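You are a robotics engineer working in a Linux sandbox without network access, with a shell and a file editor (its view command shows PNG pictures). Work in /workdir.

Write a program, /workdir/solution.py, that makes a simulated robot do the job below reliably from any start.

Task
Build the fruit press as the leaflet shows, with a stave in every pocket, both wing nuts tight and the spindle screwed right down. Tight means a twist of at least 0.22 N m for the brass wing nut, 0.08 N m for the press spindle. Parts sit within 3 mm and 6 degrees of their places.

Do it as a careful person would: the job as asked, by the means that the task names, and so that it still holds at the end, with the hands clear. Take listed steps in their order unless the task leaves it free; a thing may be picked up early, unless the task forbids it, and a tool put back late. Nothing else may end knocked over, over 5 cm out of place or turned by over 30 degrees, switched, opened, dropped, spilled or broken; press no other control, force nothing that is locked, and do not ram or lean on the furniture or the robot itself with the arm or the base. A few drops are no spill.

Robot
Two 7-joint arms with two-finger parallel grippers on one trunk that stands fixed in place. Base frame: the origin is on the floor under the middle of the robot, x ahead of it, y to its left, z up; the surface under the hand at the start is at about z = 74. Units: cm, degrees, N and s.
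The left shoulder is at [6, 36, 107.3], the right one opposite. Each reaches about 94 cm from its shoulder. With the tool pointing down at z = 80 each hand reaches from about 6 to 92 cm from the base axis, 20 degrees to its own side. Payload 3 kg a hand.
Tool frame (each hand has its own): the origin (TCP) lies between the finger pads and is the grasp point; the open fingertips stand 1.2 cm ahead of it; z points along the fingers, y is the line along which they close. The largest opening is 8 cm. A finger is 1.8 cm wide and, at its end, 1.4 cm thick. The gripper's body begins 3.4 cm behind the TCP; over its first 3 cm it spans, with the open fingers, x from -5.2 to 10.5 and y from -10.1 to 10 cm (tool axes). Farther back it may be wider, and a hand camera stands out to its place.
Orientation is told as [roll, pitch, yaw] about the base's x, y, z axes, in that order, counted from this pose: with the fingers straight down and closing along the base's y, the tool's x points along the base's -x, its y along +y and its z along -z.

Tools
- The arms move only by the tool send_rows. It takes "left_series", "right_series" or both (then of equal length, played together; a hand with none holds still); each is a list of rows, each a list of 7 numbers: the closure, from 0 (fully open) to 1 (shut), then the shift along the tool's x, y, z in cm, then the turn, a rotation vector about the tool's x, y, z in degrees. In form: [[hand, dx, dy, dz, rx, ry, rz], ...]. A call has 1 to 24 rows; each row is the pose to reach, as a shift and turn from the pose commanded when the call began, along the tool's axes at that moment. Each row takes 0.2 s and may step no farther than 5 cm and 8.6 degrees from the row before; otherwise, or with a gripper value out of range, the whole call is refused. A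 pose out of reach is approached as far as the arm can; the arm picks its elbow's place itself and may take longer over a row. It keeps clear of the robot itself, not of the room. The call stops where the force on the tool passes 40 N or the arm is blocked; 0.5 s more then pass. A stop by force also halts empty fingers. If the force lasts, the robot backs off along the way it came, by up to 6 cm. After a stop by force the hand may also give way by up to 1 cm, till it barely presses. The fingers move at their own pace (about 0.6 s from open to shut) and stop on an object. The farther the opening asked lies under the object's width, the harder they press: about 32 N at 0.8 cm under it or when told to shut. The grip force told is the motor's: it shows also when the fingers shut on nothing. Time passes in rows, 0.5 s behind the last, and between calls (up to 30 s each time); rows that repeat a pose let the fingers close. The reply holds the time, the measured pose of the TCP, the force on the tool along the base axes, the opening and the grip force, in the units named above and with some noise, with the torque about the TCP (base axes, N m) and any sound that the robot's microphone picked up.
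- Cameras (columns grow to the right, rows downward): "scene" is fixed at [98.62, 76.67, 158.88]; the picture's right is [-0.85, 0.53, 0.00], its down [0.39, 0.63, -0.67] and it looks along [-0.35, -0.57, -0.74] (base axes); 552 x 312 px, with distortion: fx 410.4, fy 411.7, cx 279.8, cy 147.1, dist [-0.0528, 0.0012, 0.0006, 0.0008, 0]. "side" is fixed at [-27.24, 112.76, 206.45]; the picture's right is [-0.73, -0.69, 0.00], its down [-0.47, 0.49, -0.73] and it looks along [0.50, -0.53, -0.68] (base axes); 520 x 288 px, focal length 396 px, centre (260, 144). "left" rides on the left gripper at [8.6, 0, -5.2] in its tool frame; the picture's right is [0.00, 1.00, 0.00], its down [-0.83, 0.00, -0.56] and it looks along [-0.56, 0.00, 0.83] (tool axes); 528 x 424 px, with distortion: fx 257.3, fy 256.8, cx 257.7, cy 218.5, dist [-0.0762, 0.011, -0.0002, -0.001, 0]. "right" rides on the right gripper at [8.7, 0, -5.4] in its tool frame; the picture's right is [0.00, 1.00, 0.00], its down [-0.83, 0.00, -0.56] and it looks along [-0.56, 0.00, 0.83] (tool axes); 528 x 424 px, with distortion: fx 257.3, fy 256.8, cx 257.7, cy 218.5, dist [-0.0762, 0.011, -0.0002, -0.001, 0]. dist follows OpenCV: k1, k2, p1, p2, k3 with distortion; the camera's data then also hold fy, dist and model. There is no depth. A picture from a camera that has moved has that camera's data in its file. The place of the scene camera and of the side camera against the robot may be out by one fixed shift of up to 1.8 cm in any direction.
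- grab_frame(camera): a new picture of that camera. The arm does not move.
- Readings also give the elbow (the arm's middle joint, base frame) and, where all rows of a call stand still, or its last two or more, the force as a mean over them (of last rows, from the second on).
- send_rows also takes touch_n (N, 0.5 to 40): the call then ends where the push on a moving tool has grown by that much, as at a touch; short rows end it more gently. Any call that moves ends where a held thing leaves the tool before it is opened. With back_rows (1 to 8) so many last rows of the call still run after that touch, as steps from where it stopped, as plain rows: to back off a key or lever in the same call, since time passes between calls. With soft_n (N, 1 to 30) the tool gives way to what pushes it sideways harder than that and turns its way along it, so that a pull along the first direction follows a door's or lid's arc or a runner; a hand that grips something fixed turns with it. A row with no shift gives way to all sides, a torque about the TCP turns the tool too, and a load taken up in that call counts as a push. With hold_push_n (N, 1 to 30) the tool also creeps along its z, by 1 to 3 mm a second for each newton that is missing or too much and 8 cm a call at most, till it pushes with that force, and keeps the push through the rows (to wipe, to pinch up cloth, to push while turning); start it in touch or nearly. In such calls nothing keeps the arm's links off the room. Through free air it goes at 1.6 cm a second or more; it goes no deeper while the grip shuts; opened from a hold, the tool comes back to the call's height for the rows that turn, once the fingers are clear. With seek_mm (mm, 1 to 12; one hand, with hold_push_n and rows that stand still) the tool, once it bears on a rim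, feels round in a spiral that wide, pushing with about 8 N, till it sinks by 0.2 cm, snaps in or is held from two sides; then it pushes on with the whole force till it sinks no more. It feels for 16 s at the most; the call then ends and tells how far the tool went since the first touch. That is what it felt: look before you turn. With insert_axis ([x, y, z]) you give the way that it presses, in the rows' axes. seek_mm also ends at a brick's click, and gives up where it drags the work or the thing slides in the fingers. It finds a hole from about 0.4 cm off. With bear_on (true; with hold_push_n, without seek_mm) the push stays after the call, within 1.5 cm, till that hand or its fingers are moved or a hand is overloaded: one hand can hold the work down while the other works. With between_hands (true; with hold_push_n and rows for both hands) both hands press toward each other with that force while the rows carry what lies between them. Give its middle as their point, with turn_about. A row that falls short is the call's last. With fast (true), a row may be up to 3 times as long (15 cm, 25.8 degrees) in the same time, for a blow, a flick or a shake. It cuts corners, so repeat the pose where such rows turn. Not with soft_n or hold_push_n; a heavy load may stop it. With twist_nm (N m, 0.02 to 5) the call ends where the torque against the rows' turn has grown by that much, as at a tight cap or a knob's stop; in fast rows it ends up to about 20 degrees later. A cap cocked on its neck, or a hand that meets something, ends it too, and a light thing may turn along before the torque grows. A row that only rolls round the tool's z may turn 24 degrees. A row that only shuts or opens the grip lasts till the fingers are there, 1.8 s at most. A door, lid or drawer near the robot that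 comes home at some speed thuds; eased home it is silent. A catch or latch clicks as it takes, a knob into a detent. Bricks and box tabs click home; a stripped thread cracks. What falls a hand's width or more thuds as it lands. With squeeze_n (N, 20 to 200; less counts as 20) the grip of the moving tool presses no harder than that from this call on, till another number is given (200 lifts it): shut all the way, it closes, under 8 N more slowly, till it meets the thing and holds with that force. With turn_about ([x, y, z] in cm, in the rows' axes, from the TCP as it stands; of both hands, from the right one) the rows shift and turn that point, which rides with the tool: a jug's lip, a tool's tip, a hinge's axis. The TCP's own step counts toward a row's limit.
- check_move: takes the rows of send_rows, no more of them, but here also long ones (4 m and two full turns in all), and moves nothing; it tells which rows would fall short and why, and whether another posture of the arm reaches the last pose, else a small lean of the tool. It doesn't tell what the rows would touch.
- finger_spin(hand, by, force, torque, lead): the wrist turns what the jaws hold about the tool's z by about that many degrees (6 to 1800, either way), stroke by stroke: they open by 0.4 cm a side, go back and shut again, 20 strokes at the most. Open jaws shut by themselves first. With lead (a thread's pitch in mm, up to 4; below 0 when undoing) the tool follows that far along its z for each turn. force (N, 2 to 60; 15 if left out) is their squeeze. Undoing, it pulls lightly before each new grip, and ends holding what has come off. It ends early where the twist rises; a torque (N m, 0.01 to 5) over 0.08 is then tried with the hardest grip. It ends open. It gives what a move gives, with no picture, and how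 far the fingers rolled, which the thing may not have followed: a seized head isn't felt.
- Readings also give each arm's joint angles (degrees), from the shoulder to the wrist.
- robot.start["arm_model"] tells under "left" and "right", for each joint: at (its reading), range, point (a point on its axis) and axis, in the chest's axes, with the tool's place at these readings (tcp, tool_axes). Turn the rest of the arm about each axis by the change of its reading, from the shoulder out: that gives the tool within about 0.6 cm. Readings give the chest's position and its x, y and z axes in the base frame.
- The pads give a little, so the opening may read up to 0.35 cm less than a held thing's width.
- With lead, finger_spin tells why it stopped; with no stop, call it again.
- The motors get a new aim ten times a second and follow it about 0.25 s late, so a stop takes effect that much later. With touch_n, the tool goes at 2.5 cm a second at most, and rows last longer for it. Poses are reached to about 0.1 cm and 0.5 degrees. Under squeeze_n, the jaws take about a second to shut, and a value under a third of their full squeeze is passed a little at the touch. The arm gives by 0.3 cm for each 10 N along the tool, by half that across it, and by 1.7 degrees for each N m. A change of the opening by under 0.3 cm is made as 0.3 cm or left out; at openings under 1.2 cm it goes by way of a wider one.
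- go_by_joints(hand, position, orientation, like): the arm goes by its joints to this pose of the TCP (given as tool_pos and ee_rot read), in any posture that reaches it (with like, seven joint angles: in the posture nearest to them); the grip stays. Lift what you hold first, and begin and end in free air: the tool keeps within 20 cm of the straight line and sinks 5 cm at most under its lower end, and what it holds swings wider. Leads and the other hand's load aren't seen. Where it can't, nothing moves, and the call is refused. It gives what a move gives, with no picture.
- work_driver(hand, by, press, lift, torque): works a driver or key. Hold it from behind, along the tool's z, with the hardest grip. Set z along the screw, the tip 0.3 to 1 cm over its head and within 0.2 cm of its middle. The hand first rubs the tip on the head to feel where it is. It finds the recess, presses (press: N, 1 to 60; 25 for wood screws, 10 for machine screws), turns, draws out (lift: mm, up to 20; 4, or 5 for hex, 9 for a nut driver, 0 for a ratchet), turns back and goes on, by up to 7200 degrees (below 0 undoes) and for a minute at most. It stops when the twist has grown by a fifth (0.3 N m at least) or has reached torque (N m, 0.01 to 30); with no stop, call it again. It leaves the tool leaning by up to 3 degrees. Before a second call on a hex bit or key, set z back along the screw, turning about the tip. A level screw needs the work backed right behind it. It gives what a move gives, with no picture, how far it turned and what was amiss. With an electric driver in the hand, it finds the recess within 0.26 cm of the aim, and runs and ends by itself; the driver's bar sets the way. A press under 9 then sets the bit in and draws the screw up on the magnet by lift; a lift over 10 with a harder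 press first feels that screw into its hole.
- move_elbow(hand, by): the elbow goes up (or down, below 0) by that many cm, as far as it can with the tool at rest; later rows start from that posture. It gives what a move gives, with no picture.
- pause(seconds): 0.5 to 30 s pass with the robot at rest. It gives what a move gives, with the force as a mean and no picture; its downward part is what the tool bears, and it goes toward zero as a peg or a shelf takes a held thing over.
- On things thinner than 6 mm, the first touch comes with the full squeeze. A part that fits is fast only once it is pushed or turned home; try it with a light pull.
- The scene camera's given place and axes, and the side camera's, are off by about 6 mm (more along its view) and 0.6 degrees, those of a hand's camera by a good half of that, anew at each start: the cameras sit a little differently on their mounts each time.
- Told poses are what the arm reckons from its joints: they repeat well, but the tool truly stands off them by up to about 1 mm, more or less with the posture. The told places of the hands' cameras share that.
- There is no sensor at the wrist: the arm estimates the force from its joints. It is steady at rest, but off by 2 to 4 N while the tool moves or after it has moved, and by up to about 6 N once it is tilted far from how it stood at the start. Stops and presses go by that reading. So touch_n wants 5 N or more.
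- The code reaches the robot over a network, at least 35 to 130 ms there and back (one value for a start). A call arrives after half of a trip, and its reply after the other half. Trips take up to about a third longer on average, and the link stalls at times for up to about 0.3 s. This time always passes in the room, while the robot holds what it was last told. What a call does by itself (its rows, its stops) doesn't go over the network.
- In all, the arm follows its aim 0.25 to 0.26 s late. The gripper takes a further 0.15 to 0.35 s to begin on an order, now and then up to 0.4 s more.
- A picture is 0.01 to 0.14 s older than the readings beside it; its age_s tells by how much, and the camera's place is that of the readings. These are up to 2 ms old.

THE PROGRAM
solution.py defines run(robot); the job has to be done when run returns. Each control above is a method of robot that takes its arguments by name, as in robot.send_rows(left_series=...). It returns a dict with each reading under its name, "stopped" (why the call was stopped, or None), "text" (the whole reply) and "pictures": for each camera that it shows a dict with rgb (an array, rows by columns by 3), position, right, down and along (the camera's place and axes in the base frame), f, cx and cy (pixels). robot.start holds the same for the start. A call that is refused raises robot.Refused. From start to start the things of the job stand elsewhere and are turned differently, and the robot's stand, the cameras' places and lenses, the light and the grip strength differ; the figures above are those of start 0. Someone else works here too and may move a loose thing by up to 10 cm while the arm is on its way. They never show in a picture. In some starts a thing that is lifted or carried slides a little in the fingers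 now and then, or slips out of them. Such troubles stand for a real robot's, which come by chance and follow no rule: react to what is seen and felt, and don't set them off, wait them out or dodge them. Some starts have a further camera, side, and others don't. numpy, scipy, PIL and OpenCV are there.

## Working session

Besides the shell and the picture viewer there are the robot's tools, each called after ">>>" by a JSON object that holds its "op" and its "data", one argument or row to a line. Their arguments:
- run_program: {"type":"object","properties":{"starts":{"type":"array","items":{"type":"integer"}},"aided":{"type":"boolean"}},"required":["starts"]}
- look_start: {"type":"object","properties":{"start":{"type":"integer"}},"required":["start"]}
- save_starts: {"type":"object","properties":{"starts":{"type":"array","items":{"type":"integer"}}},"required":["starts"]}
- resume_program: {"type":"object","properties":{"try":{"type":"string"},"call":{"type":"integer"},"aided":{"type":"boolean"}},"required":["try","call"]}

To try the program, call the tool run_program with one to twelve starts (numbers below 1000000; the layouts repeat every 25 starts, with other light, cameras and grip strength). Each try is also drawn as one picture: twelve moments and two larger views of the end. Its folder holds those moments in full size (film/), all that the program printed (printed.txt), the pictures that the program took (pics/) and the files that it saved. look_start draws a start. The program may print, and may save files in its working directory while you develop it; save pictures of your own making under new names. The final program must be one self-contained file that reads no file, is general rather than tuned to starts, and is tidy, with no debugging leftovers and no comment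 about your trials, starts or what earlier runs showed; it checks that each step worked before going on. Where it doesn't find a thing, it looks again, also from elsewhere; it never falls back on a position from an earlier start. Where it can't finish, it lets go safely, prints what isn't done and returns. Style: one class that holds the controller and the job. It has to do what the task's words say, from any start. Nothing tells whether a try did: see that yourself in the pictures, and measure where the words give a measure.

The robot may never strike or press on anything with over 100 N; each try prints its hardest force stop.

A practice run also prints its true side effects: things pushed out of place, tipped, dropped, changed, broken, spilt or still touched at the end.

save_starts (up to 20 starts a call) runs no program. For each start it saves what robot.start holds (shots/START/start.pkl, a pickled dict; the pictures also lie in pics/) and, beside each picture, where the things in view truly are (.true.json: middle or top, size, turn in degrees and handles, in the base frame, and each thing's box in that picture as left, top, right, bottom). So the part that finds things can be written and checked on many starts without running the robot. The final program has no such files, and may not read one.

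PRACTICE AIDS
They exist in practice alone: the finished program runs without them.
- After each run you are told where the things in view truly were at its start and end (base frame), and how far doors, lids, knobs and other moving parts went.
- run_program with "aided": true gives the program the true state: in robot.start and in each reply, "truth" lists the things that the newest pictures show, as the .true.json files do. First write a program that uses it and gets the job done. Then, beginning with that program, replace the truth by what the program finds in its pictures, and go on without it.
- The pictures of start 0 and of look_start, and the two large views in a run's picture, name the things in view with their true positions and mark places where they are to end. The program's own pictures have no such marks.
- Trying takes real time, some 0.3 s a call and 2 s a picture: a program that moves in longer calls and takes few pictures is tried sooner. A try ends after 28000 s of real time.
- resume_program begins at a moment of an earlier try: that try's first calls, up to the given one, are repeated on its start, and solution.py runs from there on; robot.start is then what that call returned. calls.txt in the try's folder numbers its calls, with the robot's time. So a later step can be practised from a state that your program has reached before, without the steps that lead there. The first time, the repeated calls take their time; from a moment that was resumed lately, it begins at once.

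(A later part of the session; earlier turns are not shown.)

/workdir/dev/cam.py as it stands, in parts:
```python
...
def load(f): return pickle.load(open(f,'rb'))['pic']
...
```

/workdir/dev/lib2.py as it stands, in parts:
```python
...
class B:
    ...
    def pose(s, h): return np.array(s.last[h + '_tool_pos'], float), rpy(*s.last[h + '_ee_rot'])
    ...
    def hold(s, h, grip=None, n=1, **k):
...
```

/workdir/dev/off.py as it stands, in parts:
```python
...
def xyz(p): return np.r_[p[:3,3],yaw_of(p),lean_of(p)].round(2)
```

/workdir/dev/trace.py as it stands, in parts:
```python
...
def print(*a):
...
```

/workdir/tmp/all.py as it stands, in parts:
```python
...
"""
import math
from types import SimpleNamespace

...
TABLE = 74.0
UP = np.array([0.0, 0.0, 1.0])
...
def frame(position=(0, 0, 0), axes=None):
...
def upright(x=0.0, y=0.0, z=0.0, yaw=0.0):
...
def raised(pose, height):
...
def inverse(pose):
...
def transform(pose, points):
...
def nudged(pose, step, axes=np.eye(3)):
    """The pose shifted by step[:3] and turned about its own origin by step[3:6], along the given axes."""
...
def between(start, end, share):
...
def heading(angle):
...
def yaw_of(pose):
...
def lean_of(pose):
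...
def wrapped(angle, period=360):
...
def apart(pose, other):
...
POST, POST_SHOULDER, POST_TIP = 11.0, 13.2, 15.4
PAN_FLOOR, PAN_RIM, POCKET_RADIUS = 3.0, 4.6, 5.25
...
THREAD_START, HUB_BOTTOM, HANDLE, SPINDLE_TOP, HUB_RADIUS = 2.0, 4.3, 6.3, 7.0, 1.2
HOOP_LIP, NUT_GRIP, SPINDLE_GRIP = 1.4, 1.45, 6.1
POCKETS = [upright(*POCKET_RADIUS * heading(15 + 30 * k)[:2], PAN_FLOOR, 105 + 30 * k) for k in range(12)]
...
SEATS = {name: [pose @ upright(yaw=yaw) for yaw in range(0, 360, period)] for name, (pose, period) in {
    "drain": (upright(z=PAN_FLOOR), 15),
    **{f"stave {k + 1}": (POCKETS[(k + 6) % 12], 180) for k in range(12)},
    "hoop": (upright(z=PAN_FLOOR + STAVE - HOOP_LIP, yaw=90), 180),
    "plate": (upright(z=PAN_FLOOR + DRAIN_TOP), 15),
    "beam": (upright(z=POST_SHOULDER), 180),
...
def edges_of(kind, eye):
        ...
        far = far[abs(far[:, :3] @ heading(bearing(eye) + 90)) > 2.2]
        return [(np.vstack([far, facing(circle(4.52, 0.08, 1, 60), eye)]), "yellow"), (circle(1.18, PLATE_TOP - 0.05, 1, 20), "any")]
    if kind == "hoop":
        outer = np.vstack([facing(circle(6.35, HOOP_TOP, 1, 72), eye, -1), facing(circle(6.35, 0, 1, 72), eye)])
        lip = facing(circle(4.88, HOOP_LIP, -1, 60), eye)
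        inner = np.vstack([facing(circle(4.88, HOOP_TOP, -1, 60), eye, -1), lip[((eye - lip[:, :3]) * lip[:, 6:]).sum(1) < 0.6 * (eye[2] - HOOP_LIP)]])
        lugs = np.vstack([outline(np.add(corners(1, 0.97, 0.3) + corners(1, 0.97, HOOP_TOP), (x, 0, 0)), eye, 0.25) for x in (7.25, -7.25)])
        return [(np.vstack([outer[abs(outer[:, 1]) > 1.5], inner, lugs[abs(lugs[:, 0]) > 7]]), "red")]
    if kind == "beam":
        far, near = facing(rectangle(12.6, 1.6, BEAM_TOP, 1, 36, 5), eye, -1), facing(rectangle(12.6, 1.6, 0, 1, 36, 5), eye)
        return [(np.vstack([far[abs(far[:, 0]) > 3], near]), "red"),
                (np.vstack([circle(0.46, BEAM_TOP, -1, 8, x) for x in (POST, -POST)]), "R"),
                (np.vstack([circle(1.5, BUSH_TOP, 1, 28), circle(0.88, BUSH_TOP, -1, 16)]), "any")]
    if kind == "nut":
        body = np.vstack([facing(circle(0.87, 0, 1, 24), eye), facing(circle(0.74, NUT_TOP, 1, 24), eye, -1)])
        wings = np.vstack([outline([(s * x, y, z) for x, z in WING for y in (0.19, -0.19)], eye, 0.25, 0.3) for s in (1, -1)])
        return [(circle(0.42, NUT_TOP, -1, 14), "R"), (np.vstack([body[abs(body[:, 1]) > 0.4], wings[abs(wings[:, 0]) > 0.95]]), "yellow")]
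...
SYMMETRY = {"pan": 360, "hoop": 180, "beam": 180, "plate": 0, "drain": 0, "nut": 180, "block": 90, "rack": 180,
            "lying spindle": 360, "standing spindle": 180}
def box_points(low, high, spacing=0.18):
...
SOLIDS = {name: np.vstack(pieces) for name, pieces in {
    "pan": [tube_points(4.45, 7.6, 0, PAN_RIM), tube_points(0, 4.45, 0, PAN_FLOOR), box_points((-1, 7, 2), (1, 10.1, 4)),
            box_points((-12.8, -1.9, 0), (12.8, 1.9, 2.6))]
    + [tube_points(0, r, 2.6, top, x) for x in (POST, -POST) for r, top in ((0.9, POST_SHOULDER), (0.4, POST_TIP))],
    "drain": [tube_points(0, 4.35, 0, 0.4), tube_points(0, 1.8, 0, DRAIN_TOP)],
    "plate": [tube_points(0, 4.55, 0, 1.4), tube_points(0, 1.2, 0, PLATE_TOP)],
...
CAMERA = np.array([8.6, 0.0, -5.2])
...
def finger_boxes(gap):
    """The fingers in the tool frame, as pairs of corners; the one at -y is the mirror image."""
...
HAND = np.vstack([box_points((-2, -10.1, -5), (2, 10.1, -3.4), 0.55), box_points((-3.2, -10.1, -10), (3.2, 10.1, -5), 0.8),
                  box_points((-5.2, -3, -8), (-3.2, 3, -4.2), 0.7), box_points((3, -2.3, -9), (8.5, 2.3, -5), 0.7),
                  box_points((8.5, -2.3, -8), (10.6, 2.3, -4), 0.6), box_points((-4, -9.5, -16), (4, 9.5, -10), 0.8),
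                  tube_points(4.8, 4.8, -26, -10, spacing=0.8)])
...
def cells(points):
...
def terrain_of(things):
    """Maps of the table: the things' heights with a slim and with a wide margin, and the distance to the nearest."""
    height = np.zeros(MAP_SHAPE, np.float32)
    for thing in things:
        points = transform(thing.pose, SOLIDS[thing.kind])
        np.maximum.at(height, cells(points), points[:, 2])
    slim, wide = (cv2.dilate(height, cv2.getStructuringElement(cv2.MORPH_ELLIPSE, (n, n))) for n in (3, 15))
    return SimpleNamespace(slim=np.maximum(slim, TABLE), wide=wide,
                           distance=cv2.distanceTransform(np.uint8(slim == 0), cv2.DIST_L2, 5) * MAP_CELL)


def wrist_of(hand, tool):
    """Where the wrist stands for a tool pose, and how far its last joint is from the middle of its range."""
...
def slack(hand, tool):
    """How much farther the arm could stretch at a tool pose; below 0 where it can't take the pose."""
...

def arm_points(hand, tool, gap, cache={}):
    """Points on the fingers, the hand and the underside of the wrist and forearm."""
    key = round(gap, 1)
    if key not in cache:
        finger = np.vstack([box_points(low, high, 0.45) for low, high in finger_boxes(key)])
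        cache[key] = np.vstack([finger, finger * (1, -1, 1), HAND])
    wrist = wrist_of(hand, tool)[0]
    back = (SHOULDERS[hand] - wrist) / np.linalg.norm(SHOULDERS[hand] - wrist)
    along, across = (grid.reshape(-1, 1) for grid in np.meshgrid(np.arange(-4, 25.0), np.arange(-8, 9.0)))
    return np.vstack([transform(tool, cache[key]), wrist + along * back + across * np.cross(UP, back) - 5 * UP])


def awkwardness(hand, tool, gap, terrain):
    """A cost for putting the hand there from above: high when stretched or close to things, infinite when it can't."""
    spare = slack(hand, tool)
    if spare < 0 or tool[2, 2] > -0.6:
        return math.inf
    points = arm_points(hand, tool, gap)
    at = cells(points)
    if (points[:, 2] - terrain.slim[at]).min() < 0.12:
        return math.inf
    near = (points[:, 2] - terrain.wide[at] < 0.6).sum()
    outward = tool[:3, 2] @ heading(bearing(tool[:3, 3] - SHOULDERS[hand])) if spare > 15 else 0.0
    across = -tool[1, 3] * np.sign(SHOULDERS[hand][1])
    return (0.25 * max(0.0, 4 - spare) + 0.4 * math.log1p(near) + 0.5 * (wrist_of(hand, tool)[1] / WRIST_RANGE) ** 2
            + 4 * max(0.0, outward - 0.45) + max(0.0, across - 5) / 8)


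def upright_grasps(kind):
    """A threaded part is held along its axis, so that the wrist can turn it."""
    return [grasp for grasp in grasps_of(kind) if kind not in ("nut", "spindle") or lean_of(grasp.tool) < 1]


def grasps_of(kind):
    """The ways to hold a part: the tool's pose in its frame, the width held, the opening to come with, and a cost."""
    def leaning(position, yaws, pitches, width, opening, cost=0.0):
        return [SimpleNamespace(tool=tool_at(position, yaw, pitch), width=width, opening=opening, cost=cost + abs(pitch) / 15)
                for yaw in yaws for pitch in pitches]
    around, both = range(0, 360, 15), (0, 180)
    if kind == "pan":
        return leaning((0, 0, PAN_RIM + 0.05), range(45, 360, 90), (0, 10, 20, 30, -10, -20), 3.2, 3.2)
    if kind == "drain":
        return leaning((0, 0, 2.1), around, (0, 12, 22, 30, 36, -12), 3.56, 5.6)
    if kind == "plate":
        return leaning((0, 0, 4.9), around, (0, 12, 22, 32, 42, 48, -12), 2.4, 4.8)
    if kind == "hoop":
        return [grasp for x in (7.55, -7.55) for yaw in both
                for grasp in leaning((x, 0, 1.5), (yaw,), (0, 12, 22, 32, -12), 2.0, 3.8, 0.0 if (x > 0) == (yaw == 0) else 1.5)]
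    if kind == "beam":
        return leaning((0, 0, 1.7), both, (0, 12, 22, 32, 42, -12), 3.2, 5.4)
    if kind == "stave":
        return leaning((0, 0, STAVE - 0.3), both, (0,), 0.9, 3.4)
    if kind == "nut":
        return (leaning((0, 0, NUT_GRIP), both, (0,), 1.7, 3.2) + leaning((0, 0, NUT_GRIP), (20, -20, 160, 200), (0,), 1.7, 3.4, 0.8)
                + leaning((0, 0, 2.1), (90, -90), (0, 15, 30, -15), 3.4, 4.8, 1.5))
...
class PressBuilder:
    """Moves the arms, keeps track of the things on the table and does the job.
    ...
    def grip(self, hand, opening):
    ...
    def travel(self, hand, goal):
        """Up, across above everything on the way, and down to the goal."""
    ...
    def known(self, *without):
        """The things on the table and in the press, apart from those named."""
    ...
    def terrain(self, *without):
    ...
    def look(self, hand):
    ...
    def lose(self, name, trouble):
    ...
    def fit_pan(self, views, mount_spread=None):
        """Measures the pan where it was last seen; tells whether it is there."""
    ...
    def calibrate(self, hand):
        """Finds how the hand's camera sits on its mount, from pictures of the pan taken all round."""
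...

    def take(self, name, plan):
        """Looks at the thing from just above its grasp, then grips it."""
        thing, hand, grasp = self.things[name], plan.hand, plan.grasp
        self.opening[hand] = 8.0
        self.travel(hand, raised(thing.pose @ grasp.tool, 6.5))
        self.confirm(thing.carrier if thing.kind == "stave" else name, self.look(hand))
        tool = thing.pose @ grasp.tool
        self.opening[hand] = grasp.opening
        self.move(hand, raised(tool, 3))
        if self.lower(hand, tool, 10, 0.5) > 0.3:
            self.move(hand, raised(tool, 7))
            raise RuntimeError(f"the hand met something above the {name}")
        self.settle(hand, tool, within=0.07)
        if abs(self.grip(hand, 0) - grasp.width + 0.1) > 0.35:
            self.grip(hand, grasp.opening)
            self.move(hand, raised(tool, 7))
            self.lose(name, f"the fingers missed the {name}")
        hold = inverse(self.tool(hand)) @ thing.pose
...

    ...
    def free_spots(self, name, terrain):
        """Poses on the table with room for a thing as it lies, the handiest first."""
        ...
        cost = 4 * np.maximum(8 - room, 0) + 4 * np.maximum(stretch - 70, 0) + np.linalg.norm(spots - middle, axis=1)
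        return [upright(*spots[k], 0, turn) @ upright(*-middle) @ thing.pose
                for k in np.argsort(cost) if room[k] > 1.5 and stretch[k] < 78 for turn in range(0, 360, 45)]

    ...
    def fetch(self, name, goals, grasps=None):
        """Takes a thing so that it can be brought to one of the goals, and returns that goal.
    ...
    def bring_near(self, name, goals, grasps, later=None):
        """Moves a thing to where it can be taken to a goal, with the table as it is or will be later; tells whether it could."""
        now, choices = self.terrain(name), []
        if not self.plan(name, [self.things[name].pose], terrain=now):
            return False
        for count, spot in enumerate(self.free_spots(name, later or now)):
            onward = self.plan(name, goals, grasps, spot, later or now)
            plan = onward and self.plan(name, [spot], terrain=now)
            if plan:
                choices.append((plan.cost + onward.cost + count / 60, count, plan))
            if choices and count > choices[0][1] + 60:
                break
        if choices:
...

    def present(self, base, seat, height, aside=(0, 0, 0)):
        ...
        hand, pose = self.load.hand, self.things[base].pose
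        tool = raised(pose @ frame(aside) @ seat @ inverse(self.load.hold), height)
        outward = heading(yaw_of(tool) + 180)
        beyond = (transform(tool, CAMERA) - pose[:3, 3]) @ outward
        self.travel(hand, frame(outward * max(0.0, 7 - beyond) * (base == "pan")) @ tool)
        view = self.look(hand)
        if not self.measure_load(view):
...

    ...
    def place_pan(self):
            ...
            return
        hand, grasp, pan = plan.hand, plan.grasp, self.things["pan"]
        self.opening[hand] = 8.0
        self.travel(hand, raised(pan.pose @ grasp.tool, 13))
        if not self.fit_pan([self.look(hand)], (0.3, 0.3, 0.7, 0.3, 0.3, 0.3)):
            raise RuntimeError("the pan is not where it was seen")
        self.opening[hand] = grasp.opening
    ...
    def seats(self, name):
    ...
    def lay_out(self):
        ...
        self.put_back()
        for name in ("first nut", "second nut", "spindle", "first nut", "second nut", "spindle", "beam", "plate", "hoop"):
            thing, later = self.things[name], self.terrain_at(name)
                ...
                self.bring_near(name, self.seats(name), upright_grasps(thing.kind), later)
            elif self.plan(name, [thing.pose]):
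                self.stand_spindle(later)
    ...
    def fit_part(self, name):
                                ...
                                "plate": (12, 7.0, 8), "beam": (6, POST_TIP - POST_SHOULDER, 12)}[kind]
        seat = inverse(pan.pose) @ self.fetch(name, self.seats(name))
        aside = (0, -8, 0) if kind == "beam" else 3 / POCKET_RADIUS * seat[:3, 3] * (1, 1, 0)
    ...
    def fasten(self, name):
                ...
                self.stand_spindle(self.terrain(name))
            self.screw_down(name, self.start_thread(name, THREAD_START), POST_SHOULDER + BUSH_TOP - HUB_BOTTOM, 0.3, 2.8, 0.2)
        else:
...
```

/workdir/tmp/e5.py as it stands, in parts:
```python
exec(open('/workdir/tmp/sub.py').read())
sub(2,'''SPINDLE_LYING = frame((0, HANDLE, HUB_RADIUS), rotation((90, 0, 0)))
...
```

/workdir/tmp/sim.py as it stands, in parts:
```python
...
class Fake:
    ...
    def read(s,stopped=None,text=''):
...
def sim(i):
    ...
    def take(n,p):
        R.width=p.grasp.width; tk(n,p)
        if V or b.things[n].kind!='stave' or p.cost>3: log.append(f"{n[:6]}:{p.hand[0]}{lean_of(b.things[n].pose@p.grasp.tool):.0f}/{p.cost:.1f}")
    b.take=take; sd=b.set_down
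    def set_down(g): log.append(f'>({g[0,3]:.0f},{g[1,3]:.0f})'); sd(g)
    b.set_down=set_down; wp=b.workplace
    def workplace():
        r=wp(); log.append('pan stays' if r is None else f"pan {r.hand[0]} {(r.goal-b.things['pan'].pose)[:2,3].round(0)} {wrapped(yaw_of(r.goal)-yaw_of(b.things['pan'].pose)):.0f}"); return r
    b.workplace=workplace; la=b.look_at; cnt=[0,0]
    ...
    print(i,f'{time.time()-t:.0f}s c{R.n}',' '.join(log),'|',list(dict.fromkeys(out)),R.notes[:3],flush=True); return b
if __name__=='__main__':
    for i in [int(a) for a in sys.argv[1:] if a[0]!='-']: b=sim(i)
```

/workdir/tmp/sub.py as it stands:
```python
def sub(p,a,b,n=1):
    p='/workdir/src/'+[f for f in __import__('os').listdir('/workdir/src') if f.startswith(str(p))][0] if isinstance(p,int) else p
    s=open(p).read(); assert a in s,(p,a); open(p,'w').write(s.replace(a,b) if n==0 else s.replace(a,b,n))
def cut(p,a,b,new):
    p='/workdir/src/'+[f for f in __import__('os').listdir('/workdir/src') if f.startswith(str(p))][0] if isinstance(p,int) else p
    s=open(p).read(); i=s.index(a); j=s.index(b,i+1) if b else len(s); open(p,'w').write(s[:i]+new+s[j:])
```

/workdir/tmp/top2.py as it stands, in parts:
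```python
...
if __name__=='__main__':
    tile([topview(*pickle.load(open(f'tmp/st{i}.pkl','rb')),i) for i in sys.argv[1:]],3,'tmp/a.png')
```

View /workdir/tmp/a.png

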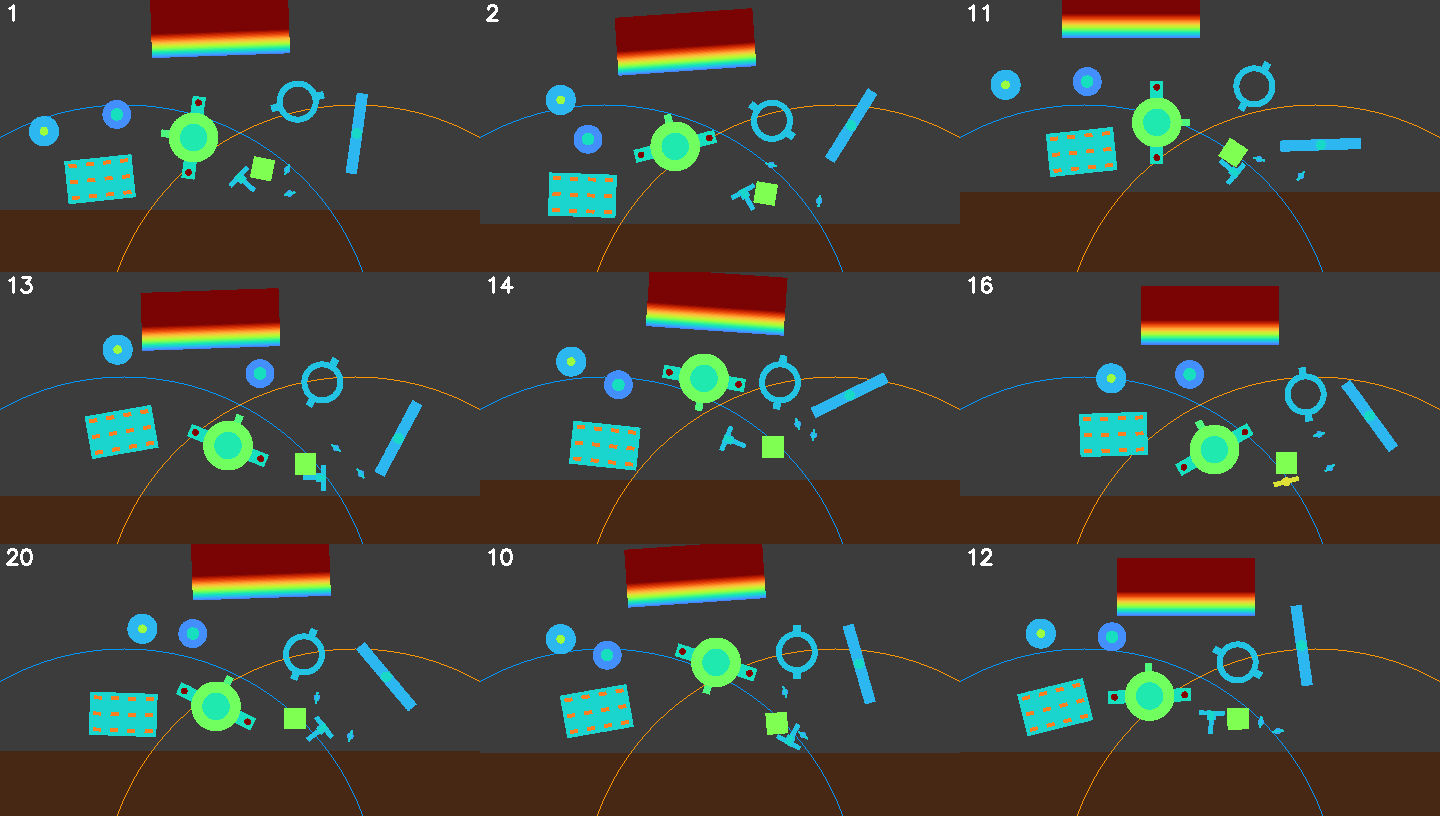

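```bash
cd /workdir && pkill -f tmp/sim.py; cat > tmp/e6.py <<'EOF'
exec(open('/workdir/tmp/sub.py').read())
sub(2,'1.4, 1.45, 6.1','1.4, 1.45, 6.5')
sub(8,'0.3, 2.8, 0.2)','0.3, 2.4, 0.2)')
sub(4,'''    return SimpleNamespace(slim=np.maximum(slim, TABLE), wide=wide,
''','''    return SimpleNamespace(slim=np.maximum(slim, TABLE), wide=wide, costs={},
''')
sub(4,'''    spare = slack(hand, tool)
    if spare < 0 or tool[2, 2] > -0.6:
        return math.inf
''','''    key = hand, gap, np.rint(100 * tool).astype(np.int32).tobytes()
    if key not in terrain.costs:
        terrain.costs[key] = effort(hand, tool, gap, terrain)
    return terrain.costs[key]


def effort(hand, tool, gap, terrain):
    spare = slack(hand, tool)
    if spare < 0 or tool[2, 2] > -0.6:
        return math.inf
''')
cut(4,'def upright_grasps(','def grasps_of(','''def fitting_grasps(kind):
    """The holds that a part can be put into the press with; a threaded part is held along its axis, for the wrist to turn it."""
    grasps = grasps_of(kind)
    if kind == "hoop":
        return [grasp for grasp in grasps if grasp.width == 2.0]
    return [grasp for grasp in grasps if kind not in ("nut", "spindle") or lean_of(grasp.tool) < 1]


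@functools.cache
''')
sub(1,'import math\n','import functools\nimport math\n')
cut(4,'''        return [grasp for x in (7.55, -7.55)''','''    if kind == "beam":''','''        lugs = [grasp for x in (7.55, -7.55) for yaw in both
                for grasp in leaning((x, 0, 1.5), (yaw,), (0, 12, 22, 32, -12), 2.0, 3.8, 0.0 if (x > 0) == (yaw == 0) else 1.5)]
        return lugs + [grasp for angle in range(0, 360, 15) if abs(wrapped(angle, 180)) >= 30
                       for grasp in leaning(5.62 * heading(angle) + 1.55 * UP, (angle + 90, angle - 90), (0, 15, 30), 1.55, 3.6, 1.0)]
''')
cut(4,'def arm_points(','    wrist = wrist_of(hand, tool)[0]','''@functools.cache
def hand_points(gap):
    finger = np.vstack([box_points(low, high, 0.45) for low, high in finger_boxes(gap)])
    return np.vstack([finger, finger * (1, -1, 1), HAND])


def arm_points(hand, tool, gap):
    """Points on the fingers, the hand and the underside of the wrist and forearm."""
''')
sub(4,'transform(tool, cache[key])','transform(tool, hand_points(round(gap, 1)))')
sub(8,'upright_grasps','fitting_grasps',0)
sub(8,'self.fetch(name, self.seats(name))','self.fetch(name, self.seats(name), fitting_grasps(kind))')
sub(7,'for turn in range(0, 360, 45)]','for turn in turns]')
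sub(7,'''        return [upright(*spots[k], 0, turn)''','''        turns = (0,) if SYMMETRY.get(thing.kind) == 0 else range(0, SYMMETRY.get(thing.kind, 360), 45)
        return [upright(*spots[k], 0, turn)''')
sub(7,'''    def take(self, name, plan):''','''    def takeable(self, name, terrain):
        thing = self.things[name]
        return any(awkwardness(hand, thing.pose @ grasp.tool, grasp.opening, terrain) < math.inf
                   for grasp in grasps_of(thing.kind) for hand in SHOULDERS)

    def take(self, name, plan):''')
sub(7,'''        if not self.plan(name, [self.things[name].pose], terrain=now):
            return False
        for count, spot in enumerate(self.free_spots(name, later or now)):
            onward = self.plan(name, goals, grasps, spot, later or now)
''','''        for count, spot in enumerate(self.free_spots(name, later or now)[:800] if self.takeable(name, now) else ()):
            onward = self.plan(name, goals or [spot], grasps, spot, later or now)
''')
sub(7,'if choices and count > choices[0][1] + 60:','if choices and count > choices[0][1] + 40:')
sub(8,'elif self.plan(name, [thing.pose]):','elif self.takeable(name, self.terrain(name)):')
sub(7,'''        tool = raised(pose @ frame(aside) @ seat @ inverse(self.load.hold), height)
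        outward = heading(yaw_of(tool) + 180)
        beyond = (transform(tool, CAMERA) - pose[:3, 3]) @ outward
        self.travel(hand, frame(outward * max(0.0, 7 - beyond) * (base == "pan")) @ tool)
''','''        above, stands = raised(pose @ seat @ inverse(self.load.hold), height), []
        outward = heading(yaw_of(above) + 180)
        for side in (1, -1, 0):
            tool = frame(side * pose[:3, :3] @ aside) @ above
            beyond = (transform(tool, CAMERA) - pose[:3, 3]) @ outward
            stands.append(frame(outward * max(0.0, 7 - beyond) * (base == "pan")) @ tool)
        self.travel(hand, next((tool for tool in stands if slack(hand, tool) > 0.5), above))
''')
cut(8,'    def workplace(','        hand, grasp, pan = plan.hand','''    def workplace(self, cleared):
        """The easiest slide of the pan to where the left hand reaches every pocket, the right hand both posts, and the
        loose parts can still be taken; those named are to be cleared out of its way. None if there is no such slide."""
        pan, others = self.things["pan"].pose, self.terrain("pan", *cleared)
        outline = SOLIDS["pan"][SOLIDS["pan"][:, 2] == 0][::6]

        def room(pose):
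            return others.distance[cells(transform(pose, outline))].min()

        def cost(pose):
            posts = transform(pose, [(POST, 0, 0), (-POST, 0, 0)])
            right = np.linalg.norm((posts - SHOULDERS["right"])[:, :2], axis=1).max()
            left = np.linalg.norm((pose[:3, 3] - SHOULDERS["left"])[:2]) + POCKET_RADIUS
            edge = transform(pose, outline)[:, 0].min() - self.front
            if max(right, left) > 78.5 or edge < 0.5:
                return math.inf
            return (0.4 * max(0, right - 73) ** 2 + 0.4 * max(0, left - 73) ** 2 + 0.5 * max(0, 6 - room(pose)) ** 2 + max(0, 3 - edge) ** 2
                    + 0.25 * apart(pose, pan) + abs(wrapped(yaw_of(pose) - yaw_of(pan))) / 20 + 2 * (pose is not pan))

        poses = [pan] + [nudged(pan, np.r_[dx, dy, 0, 0, 0, turn])
                         for dx in range(-26, 5, 2) for dy in range(-16, 13, 2) for turn in range(-90, 91, 15)]
        costs, with_pan = np.array([cost(pose) for pose in poses]), self.terrain(*cleared)
        loose = [name for name in SEATS if not self.things[name].carrier and name not in cleared and self.takeable(name, self.terrain("pan", name))]
        for k in np.argsort(costs)[:min(400, (costs < 40).sum())]:
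            way = [between(pan, poses[k], share) for share in np.linspace(0, 1, 16)]
            if min(room(pose) for pose in way) < min(1.5, room(pan) - 0.2):
                continue
            moved = SimpleNamespace(kind="pan", pose=poses[k])
            blocked = next((name for name in loose if not self.takeable(name, terrain_of(self.known("pan", name, *cleared) + [moved]))), None)
            if blocked:
                loose.sort(key=lambda name: name != blocked)
                continue
            holds = [(grasp.cost + awkwardness(hand, pan @ grasp.tool, grasp.opening, with_pan)
                      + max(awkwardness(hand, pose @ grasp.tool, grasp.opening, others) for pose in way[::3]), hand, grasp)
                     for hand in SHOULDERS for grasp in grasps_of("pan")]
            trouble, hand, grasp = min(holds, key=lambda hold: hold[0])
            if k == 0 or trouble < math.inf:
                return SimpleNamespace(hand=hand, grasp=grasp, goal=poses[k], way=way, cost=costs[k])
        return None

    def place_pan(self):
        """Slides the pan with the fingers spread in its well, taking most of its weight off the table."""
        plan = self.workplace(())
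        if plan is None or plan.cost > 20:
            small = ("first nut", "second nut", "spindle")
            plan = self.workplace(small) or plan
            if plan is None:
                raise RuntimeError("there is no place for the pan that both hands reach")
            swept = [SimpleNamespace(kind="pan", pose=pose) for pose in plan.way]
            distance = terrain_of(swept).distance
            for name in small:
                if distance[cells(transform(self.things[name].pose, SOLIDS[self.things[name].kind]))].min() < 4:
                    self.calibrate("right")
                    if not self.bring_near(name, None, None, terrain_of(self.known(name) + swept)):
                        raise RuntimeError(f"the {name} is in the pan's way")
        if plan.goal is self.things["pan"].pose:
            return
''')
sub(8,'''        if not self.fit_pan([self.look(hand)], (0.3, 0.3, 0.7, 0.3, 0.3, 0.3)):
            raise RuntimeError("the pan is not where it was seen")''','''        if not self.fit_pan([self.look(hand)], (0.3, 0.3, 0.7, 0.3, 0.3, 0.3)):
            self.lose("pan", "the pan is not where it was seen")''')
sub(8,'("first nut", "second nut", "spindle", "first nut", "second nut", "spindle", "beam", "plate", "hoop")','2 * ("first nut", "second nut", "spindle") + ("beam", "plate", "hoop")')
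sub('/workdir/tmp/sim.py','''    def workplace():
        r=wp(); log.append('pan stays' if r is None else f"pan {r.hand[0]}''','''    def workplace(c):
        r=wp(c); log.append('pan NONE' if r is None else f"pan {r.hand[0]}/{r.cost:.0f}''')
sub('/workdir/tmp/sim.py',"    b.take=take;","    b.screw_down=lambda n,h,*a:b.grip(h,4.5)\n    b.take=take;")
sub('/workdir/tmp/sim.py',"p.cost>3:","p.cost>4.2:")
EOF
python3 tmp/e6.py; (timeout 550 python3 tmp/sim.py 1 2 3 4 5 6 7 8 9 10 11 12 > tmp/s1.txt 2>&1 &) ; timeout 550 python3 tmp/sim.py 13 14 15 16 17 18 19 20 22 23 24 > tmp/s2.txt 2>&1; sleep 20; cut -c1-380 tmp/s1.txt tmp/s2.txt
```

```text
1 10s c340 pan NONE pan l/13 [-10.  -4.] -45 spindl:r0/3.6 >(60,-28) first :r0/1.5 >(72,-20) spindl:r40/1.2 hoop:r0/1.5 >(63,-52) drain:l0/2.0 hoop:r0/2.2 plate:l0/1.8 beam:r0/0.8 first :r0/1.5 second:l0/2.9 spindl:l0/2.1 | ['The press is built.'] []
2 8s c85 pan l/7 [-12.  -4.] 30 first :r0/1.7 >(71,-24) spindl:r0/2.7 >(51,-51) spindl:r40/0.7 plate:l12/1.5 >(78,44) | ["Trouble: the drain can't be reached.", 'Not done: drain, stave 1, stave 2, stave 3, stave 4, stave 5, stave 6, stave 7, stave 8, stave 9, stave 10, stave 11, stave 12, hoop, plate, beam, first nut, second nut, spindle.'] []
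3 8s c314 pan r/0 [0. 0.] 0 first :r0/2.9 >(62,-40) spindl:r0/3.2 >(55,-48) spindl:r40/1.0 drain:l0/1.8 hoop:r0/2.0 plate:l0/1.8 beam:r0/0.1 first :r0/1.4 second:r0/2.2 spindl:r0/0.0 | ['The press is built.'] []
4 8s c323 pan l/5 [-8.  0.] 15 first :r0/1.3 >(63,-36) spindl:r0/2.5 >(55,-9) spindl:r40/1.1 drain:l0/1.8 hoop:r0/1.8 plate:l0/1.9 beam:r0/0.0 first :r0/2.3 second:r0/1.5 spindl:r0/0.1 | ['The press is built.'] []
5 7s c301 pan l/2 [0. 0.] 0 spindl:r0/0.9 >(40,-36) spindl:r40/0.7 drain:l0/1.8 hoop:l0/2.9 plate:l0/1.9 beam:r0/1.1 first :l0/1.9 second:r0/1.9 spindl:r0/0.9 | ['The press is built.'] []
6 13s c311 pan l/7 [-8.  4.] -60 plate:l22/2.5 >(75,52) drain:l36/5.4 >(59,-12) drain:r0/2.0 hoop:r0/3.1 plate:l0/1.8 beam:r0/0.8 first :r0/1.4 second:r0/2.7 spindl:r5/0.1 | ['The press is built.'] []
7 8s c315 pan l/6 [-6. -2.] -45 spindl:r0/1.7 >(54,-28) spindl:r40/0.7 drain:l0/1.8 hoop:r0/2.4 plate:l0/1.8 beam:r0/0.8 first :r0/3.3 second:r0/1.5 spindl:l0/1.6 | ['The press is built.'] []
8 8s c313 pan l/19 [-14.  -4.] -45 spindl:r0/4.5 >(62,-44) spindl:r40/1.1 drain:l0/2.1 hoop:r0/2.4 plate:l0/1.8 beam:r32/3.9 first :r0/3.3 second:r0/2.8 spindl:r0/0.7 | ['The press is built.'] []
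9 8s c315 pan l/0 [0. 0.] 0 first :r0/1.7 >(62,-36) spindl:r0/2.5 >(55,-13) spindl:r40/0.8 drain:l0/1.8 hoop:r0/1.9 plate:l0/1.8 beam:r0/0.1 first :r0/1.7 second:r0/1.4 spindl:r0/0.1 | ['The press is built.'] []
13 14s c335 pan l/4 [-6. -2.] 0 spindl:r0/2.6 >(71,-32) spindl:r40/1.0 plate:l32/3.6 >(54,24) drain:r30/3.6 >(74,-12) drain:r0/1.8 hoop:r0/1.9 plate:l0/1.8 beam:r0/0.1 first :r0/1.4 second:r0/2.6 spindl:r0/0.1 | ['The press is built.'] []
14 122s c2 pan NONE pan NONE pan NONE pan NONE pan NONE pan NONE pan NONE pan NONE pan NONE pan NONE pan NONE pan NONE | ['Trouble: there is no place for the pan that both hands reach.', 'Not done: drain, stave 1, stave 2, stave 3, stave 4, stave 5, stave 6, stave 7, stave 8, stave 9, stave 10, stave 11, stave 12, hoop, plate, beam, first nut, second nut, spindle.'] []
15 7s c312 pan l/5 [-4. -4.] -30 spindl:r0/3.0 >(67,-40) spindl:r40/0.8 drain:l0/1.7 hoop:r0/2.4 plate:l0/1.8 beam:r0/0.2 first :r0/2.6 second:r0/1.4 spindl:r0/0.3 | ['The press is built.'] []
16 10s c289 pan r/1 [0. 0.] 0 drain:l30/4.5 >(54,16) drain:l0/2.1 hoop:r0/2.1 plate:l0/2.7 beam:r0/0.0 first :r0/1.6 second:r0/1.5 spindl:r0/1.4 | ['The press is built.'] []
17 8s c321 pan l/11 [-8. -2.] -45 second:r0/1.6 >(51,-28) spindl:r0/2.6 >(51,-46) spindl:r40/0.7 drain:l0/2.2 hoop:r12/2.7 plate:l0/1.8 beam:r0/0.7 first :r0/1.5 second:r0/3.1 spindl:r0/0.7 | ['The press is built.'] []
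18 11s c319 pan l/5 [-4.  0.] 0 spindl:r0/1.7 >(58,-48) spindl:r40/0.7 plate:l12/1.5 >(75,52) drain:l12/2.9 hoop:r0/2.7 plate:l0/1.8 beam:r22/2.3 first :r0/1.4 second:r0/2.5 spindl:r0/0.1 | ['The press is built.'] []
19 7s c310 pan l/8 [-12.  -6.] -45 spindl:r0/3.4 >(66,-36) spindl:r40/0.7 drain:l0/1.8 hoop:r0/2.9 plate:l0/1.8 beam:r0/0.1 first :r0/2.2 second:r0/1.5 spindl:r0/1.8 | ['The press is built.'] []
20 16s c78 pan l/6 [-2. -4.] 60 second:r0/0.6 >(73,-28) spindl:r40/2.4 plate:l22/3.0 >(80,28) | ["Trouble: the drain can't be reached.", 'Not done: drain, stave 1, stave 2, stave 3, stave 4, stave 5, stave 6, stave 7, stave 8, stave 9, stave 10, stave 11, stave 12, hoop, plate, beam, first nut, second nut, spindle.'] []
22 8s c314 pan l/11 [-6. -4.] -60 spindl:r0/3.2 >(54,-56) spindl:r40/1.1 drain:l12/2.8 hoop:r0/2.8 plate:l0/1.8 beam:r0/1.3 first :r0/3.8 second:r0/1.5 spindl:l0/0.9 | ['The press is built.'] []
23 8s c312 pan r/6 [-2.  0.] 0 spindl:r0/2.5 >(54,-10) spindl:r40/0.8 drain:l0/1.8 hoop:r0/2.1 plate:l0/1.8 beam:r0/0.0 first :r0/1.5 second:r0/2.5 spindl:r0/0.1 | ['The press is built.'] []
24 7s c311 pan l/5 [-10.  -2.] 0 spindl:r0/3.4 >(61,-56) spindl:r40/0.8 drain:l0/2.0 hoop:r0/2.2 plate:l0/2.2 beam:r0/0.1 first :r0/1.5 second:r0/2.4 spindl:r0/0.1 | ['The press is built.'] []
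```

```bash
cd /workdir && pkill -f tmp/sim.py; cat > tmp/e7.py <<'EOF'
exec(open('/workdir/tmp/sub.py').read())
sub(4,'range(45, 360, 90), (0, 10, 20, 30, -10, -20)','range(15, 360, 30), (0, 10, 20, 30, -10, -20)')
sub(8,'''            if self.plan(name, self.seats(name), fitting_grasps(thing.kind), terrain=later):
                continue
''','''            plan = self.plan(name, self.seats(name), fitting_grasps(thing.kind), terrain=later)
            if plan or thing.kind not in ("nut", "spindle") and self.takeable(name, later):
                continue
''')
EOF
python3 tmp/e7.py; cat > tmp/c1.py <<'EOF'
exec(open('tmp/sim.py').read().replace("__name__=='__main__'","0"))
for i in (14,10):
    R=Fake(); b=PressBuilder(R); b.front,b.things=pickle.load(open(f'tmp/st{i}.pkl','rb')); pan=b.things['pan'].pose; print(i,xyz(pan),b.front)
    T=b.terrain()
    print([(h,xyz(pan@g.tool)[3:].tolist(),round(awkwardness(h,pan@g.tool,g.opening,T),1),round(slack(h,pan@g.tool),1)) for g in grasps_of('pan') for h in SHOULDERS if awkwardness(h,pan@g.tool,g.opening,T)<99][:12])
    print({n:(b.takeable(n,b.terrain(n)),b.takeable(n,b.terrain(n,'pan'))) for n in SEATS if n[:2]!='st'})
    for c in ((),("first nut", "second nut", "spindle")):
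        t=time.time(); w=b.workplace(c); print(time.time()-t,w and (w.hand,xyz(w.goal),w.cost))
EOF
timeout 500 python3 tmp/c1.py
```

```text
14 [84.75  5.   74.   80.    0.  ] 53.0
[]
{'drain': (True, True), 'hoop': (True, True), 'plate': (True, True), 'beam': (True, True), 'first nut': (True, True), 'second nut': (True, True), 'spindle': (True, True)}
1.6885063648223877 None
16.78051495552063 None
10 [81.    1.25 74.   72.    0.  ] 52.5
[]
{'drain': (True, True), 'hoop': (True, True), 'plate': (True, True), 'beam': (True, True), 'first nut': (True, True), 'second nut': (True, True), 'spindle': (True, True)}
37.352089166641235 None
41.24577975273132 None
```

```bash
cd /workdir && cat > tmp/c1.py <<'EOF'
exec(open('tmp/sim.py').read().replace("__name__=='__main__'","0"))
def why(h,tool,op,T):
    pts=arm_points(h,tool,op); d=pts[:,2]-T.slim[cells(pts)]; print(h,xyz(tool)[3:],'%.1f %.2f'%(slack(h,tool),d.min()),transform(inverse(tool),pts[d.argmin()]).round(1),pts[d.argmin()].round(1),(d<.12).sum())
for i in (14,10):
    R=Fake(); b=PressBuilder(R); b.front,b.things=pickle.load(open(f'tmp/st{i}.pkl','rb')); pan=b.things['pan'].pose; print(i,xyz(pan),b.front)
    T=b.terrain()
    for h in SHOULDERS:
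        for g in grasps_of('pan'):
            if slack(h,pan@g.tool)>-1.0: why(h,pan@g.tool,g.opening,T)
EOF
timeout 500 python3 tmp/c1.py
```

```text
14 [84.75  5.   74.   80.    0.  ] 53.0
left [-205.   20.] 0.9 -8.24 [ -2.  -10.1  -3.4] [86.3 15.4 81.2] 39
left [-205.   30.] 2.9 -8.81 [ -2.  -10.1  -3.4] [85.9 15.6 80.6] 44
left [-175.   20.] 0.3 -8.24 [-2.  10.1 -3.4] [82.6 -5.3 81.2] 41
left [-175.   30.] 2.2 -8.56 [-1.5 10.1 -3.4] [82.6 -5.3 80.8] 48
left [-145.   30.] -0.6 -4.31 [-3.2  7.8 -9.3] [83.1 -5.6 85.1] 22
left [-55.  20.] -0.0 -2.02 [  4.    7.9 -10.7] [87.  15.6 87.4] 9
left [-25.  20.] 0.9 -8.24 [ 2.  10.1 -3.4] [86.3 15.4 81.2] 39
left [ 5. 20.] 0.3 -8.24 [  2.  -10.1  -3.4] [82.6 -5.3 81.2] 41
10 [81.    1.25 74.   72.    0.  ] 52.5
left [87. 20.] -0.9 0.21 [-0.9  1.6  1.2] [79.4  1.8 77.2] 0
left [87. 30.] -0.3 -1.35 [ -4.1  -2.6 -13.2] [84.1 11.2 88.1] 10
left [-213.   10.] 0.2 -7.75 [ -2.  -10.1  -3.4] [84.4 11.1 81.7] 36
left [-213.   20.] 2.8 -8.24 [ -2.  -10.1  -3.4] [83.9 11.4 81.2] 38
left [-213.   30.] 4.8 -8.56 [ -1.5 -10.1  -3.4] [84.  11.4 80.8] 44
left [-183.   10.] -0.0 -7.75 [-2.  10.1 -3.4] [77.9 -8.7 81.7] 36
left [-183.   20.] 2.5 -8.24 [-2.  10.1 -3.4] [77.4 -8.7 81.2] 40
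left [-183.   30.] 4.4 -8.56 [-1.5 10.1 -3.4] [77.5 -8.7 80.8] 44
left [-153.   20.] 0.6 -2.72 [ -4.    7.9 -10. ] [78.2 -9.1 86.7] 9
left [-153.   30.] 1.9 -4.31 [-3.2  7.8 -9.3] [77.9 -9.  85.1] 22
left [-93.  20.] -0.9 -10.44 [10.1  2.3 -4. ] [83.9 12.  79. ] 45
left [-63.  10.] -0.5 0.31 [0.9 1.6 1.2] [82.1  2.6 77.3] 0
left [-63.  20.] 1.7 -2.02 [  4.    7.1 -10.7] [84.  11.1 87.4] 10
left [-33.  10.] 0.2 -7.75 [ 2.  10.1 -3.4] [84.4 11.1 81.7] 36
left [-33.  20.] 2.8 -8.24 [ 2.  10.1 -3.4] [83.9 11.4 81.2] 38
left [-3. 10.] -0.0 -7.75 [  2.  -10.1  -3.4] [77.9 -8.7 81.7] 36
left [-3. 20.] 2.5 -8.24 [  2.  -10.1  -3.4] [77.4 -8.7 81.2] 40
left [27. 20.] 0.6 -2.72 [  4.   -7.9 -10. ] [78.2 -9.1 86.7] 9
right [-213.   30.] -0.1 -8.56 [ -1.5 -10.1  -3.4] [84.  11.4 80.8] 44
right [-183.   20.] 1.1 -8.24 [-2.  10.1 -3.4] [77.4 -8.7 81.2] 40
right [-183.   30.] 2.9 -8.56 [-1.5 10.1 -3.4] [77.5 -8.7 80.8] 44
right [-153.   10.] -0.8 0.31 [-0.9  1.6  1.2] [81.1 -0.5 77.3] 0
right [-153.   20.] 1.8 -2.72 [ -4.    7.9 -10. ] [78.2 -9.1 86.7] 9
right [-153.   30.] 3.8 -4.31 [-3.2  7.8 -9.3] [77.9 -9.  85.1] 22
right [-93.  30.] -0.3 -1.49 [ -4.   -3.2 -13. ] [77.3 -8.5 87.9] 9
right [-3. 20.] 1.1 -8.24 [  2.  -10.1  -3.4] [77.4 -8.7 81.2] 40
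right [27. 10.] -0.8 0.31 [0.9 1.6 1.2] [79.7  2.4 77.3] 0
right [27. 20.] 1.8 -2.72 [  4.   -7.9 -10. ] [78.2 -9.1 86.7] 9
right [57. 20.] 1.0 -10.44 [10.1 -2.3 -4. ] [77.  -9.1 79. ] 49
```

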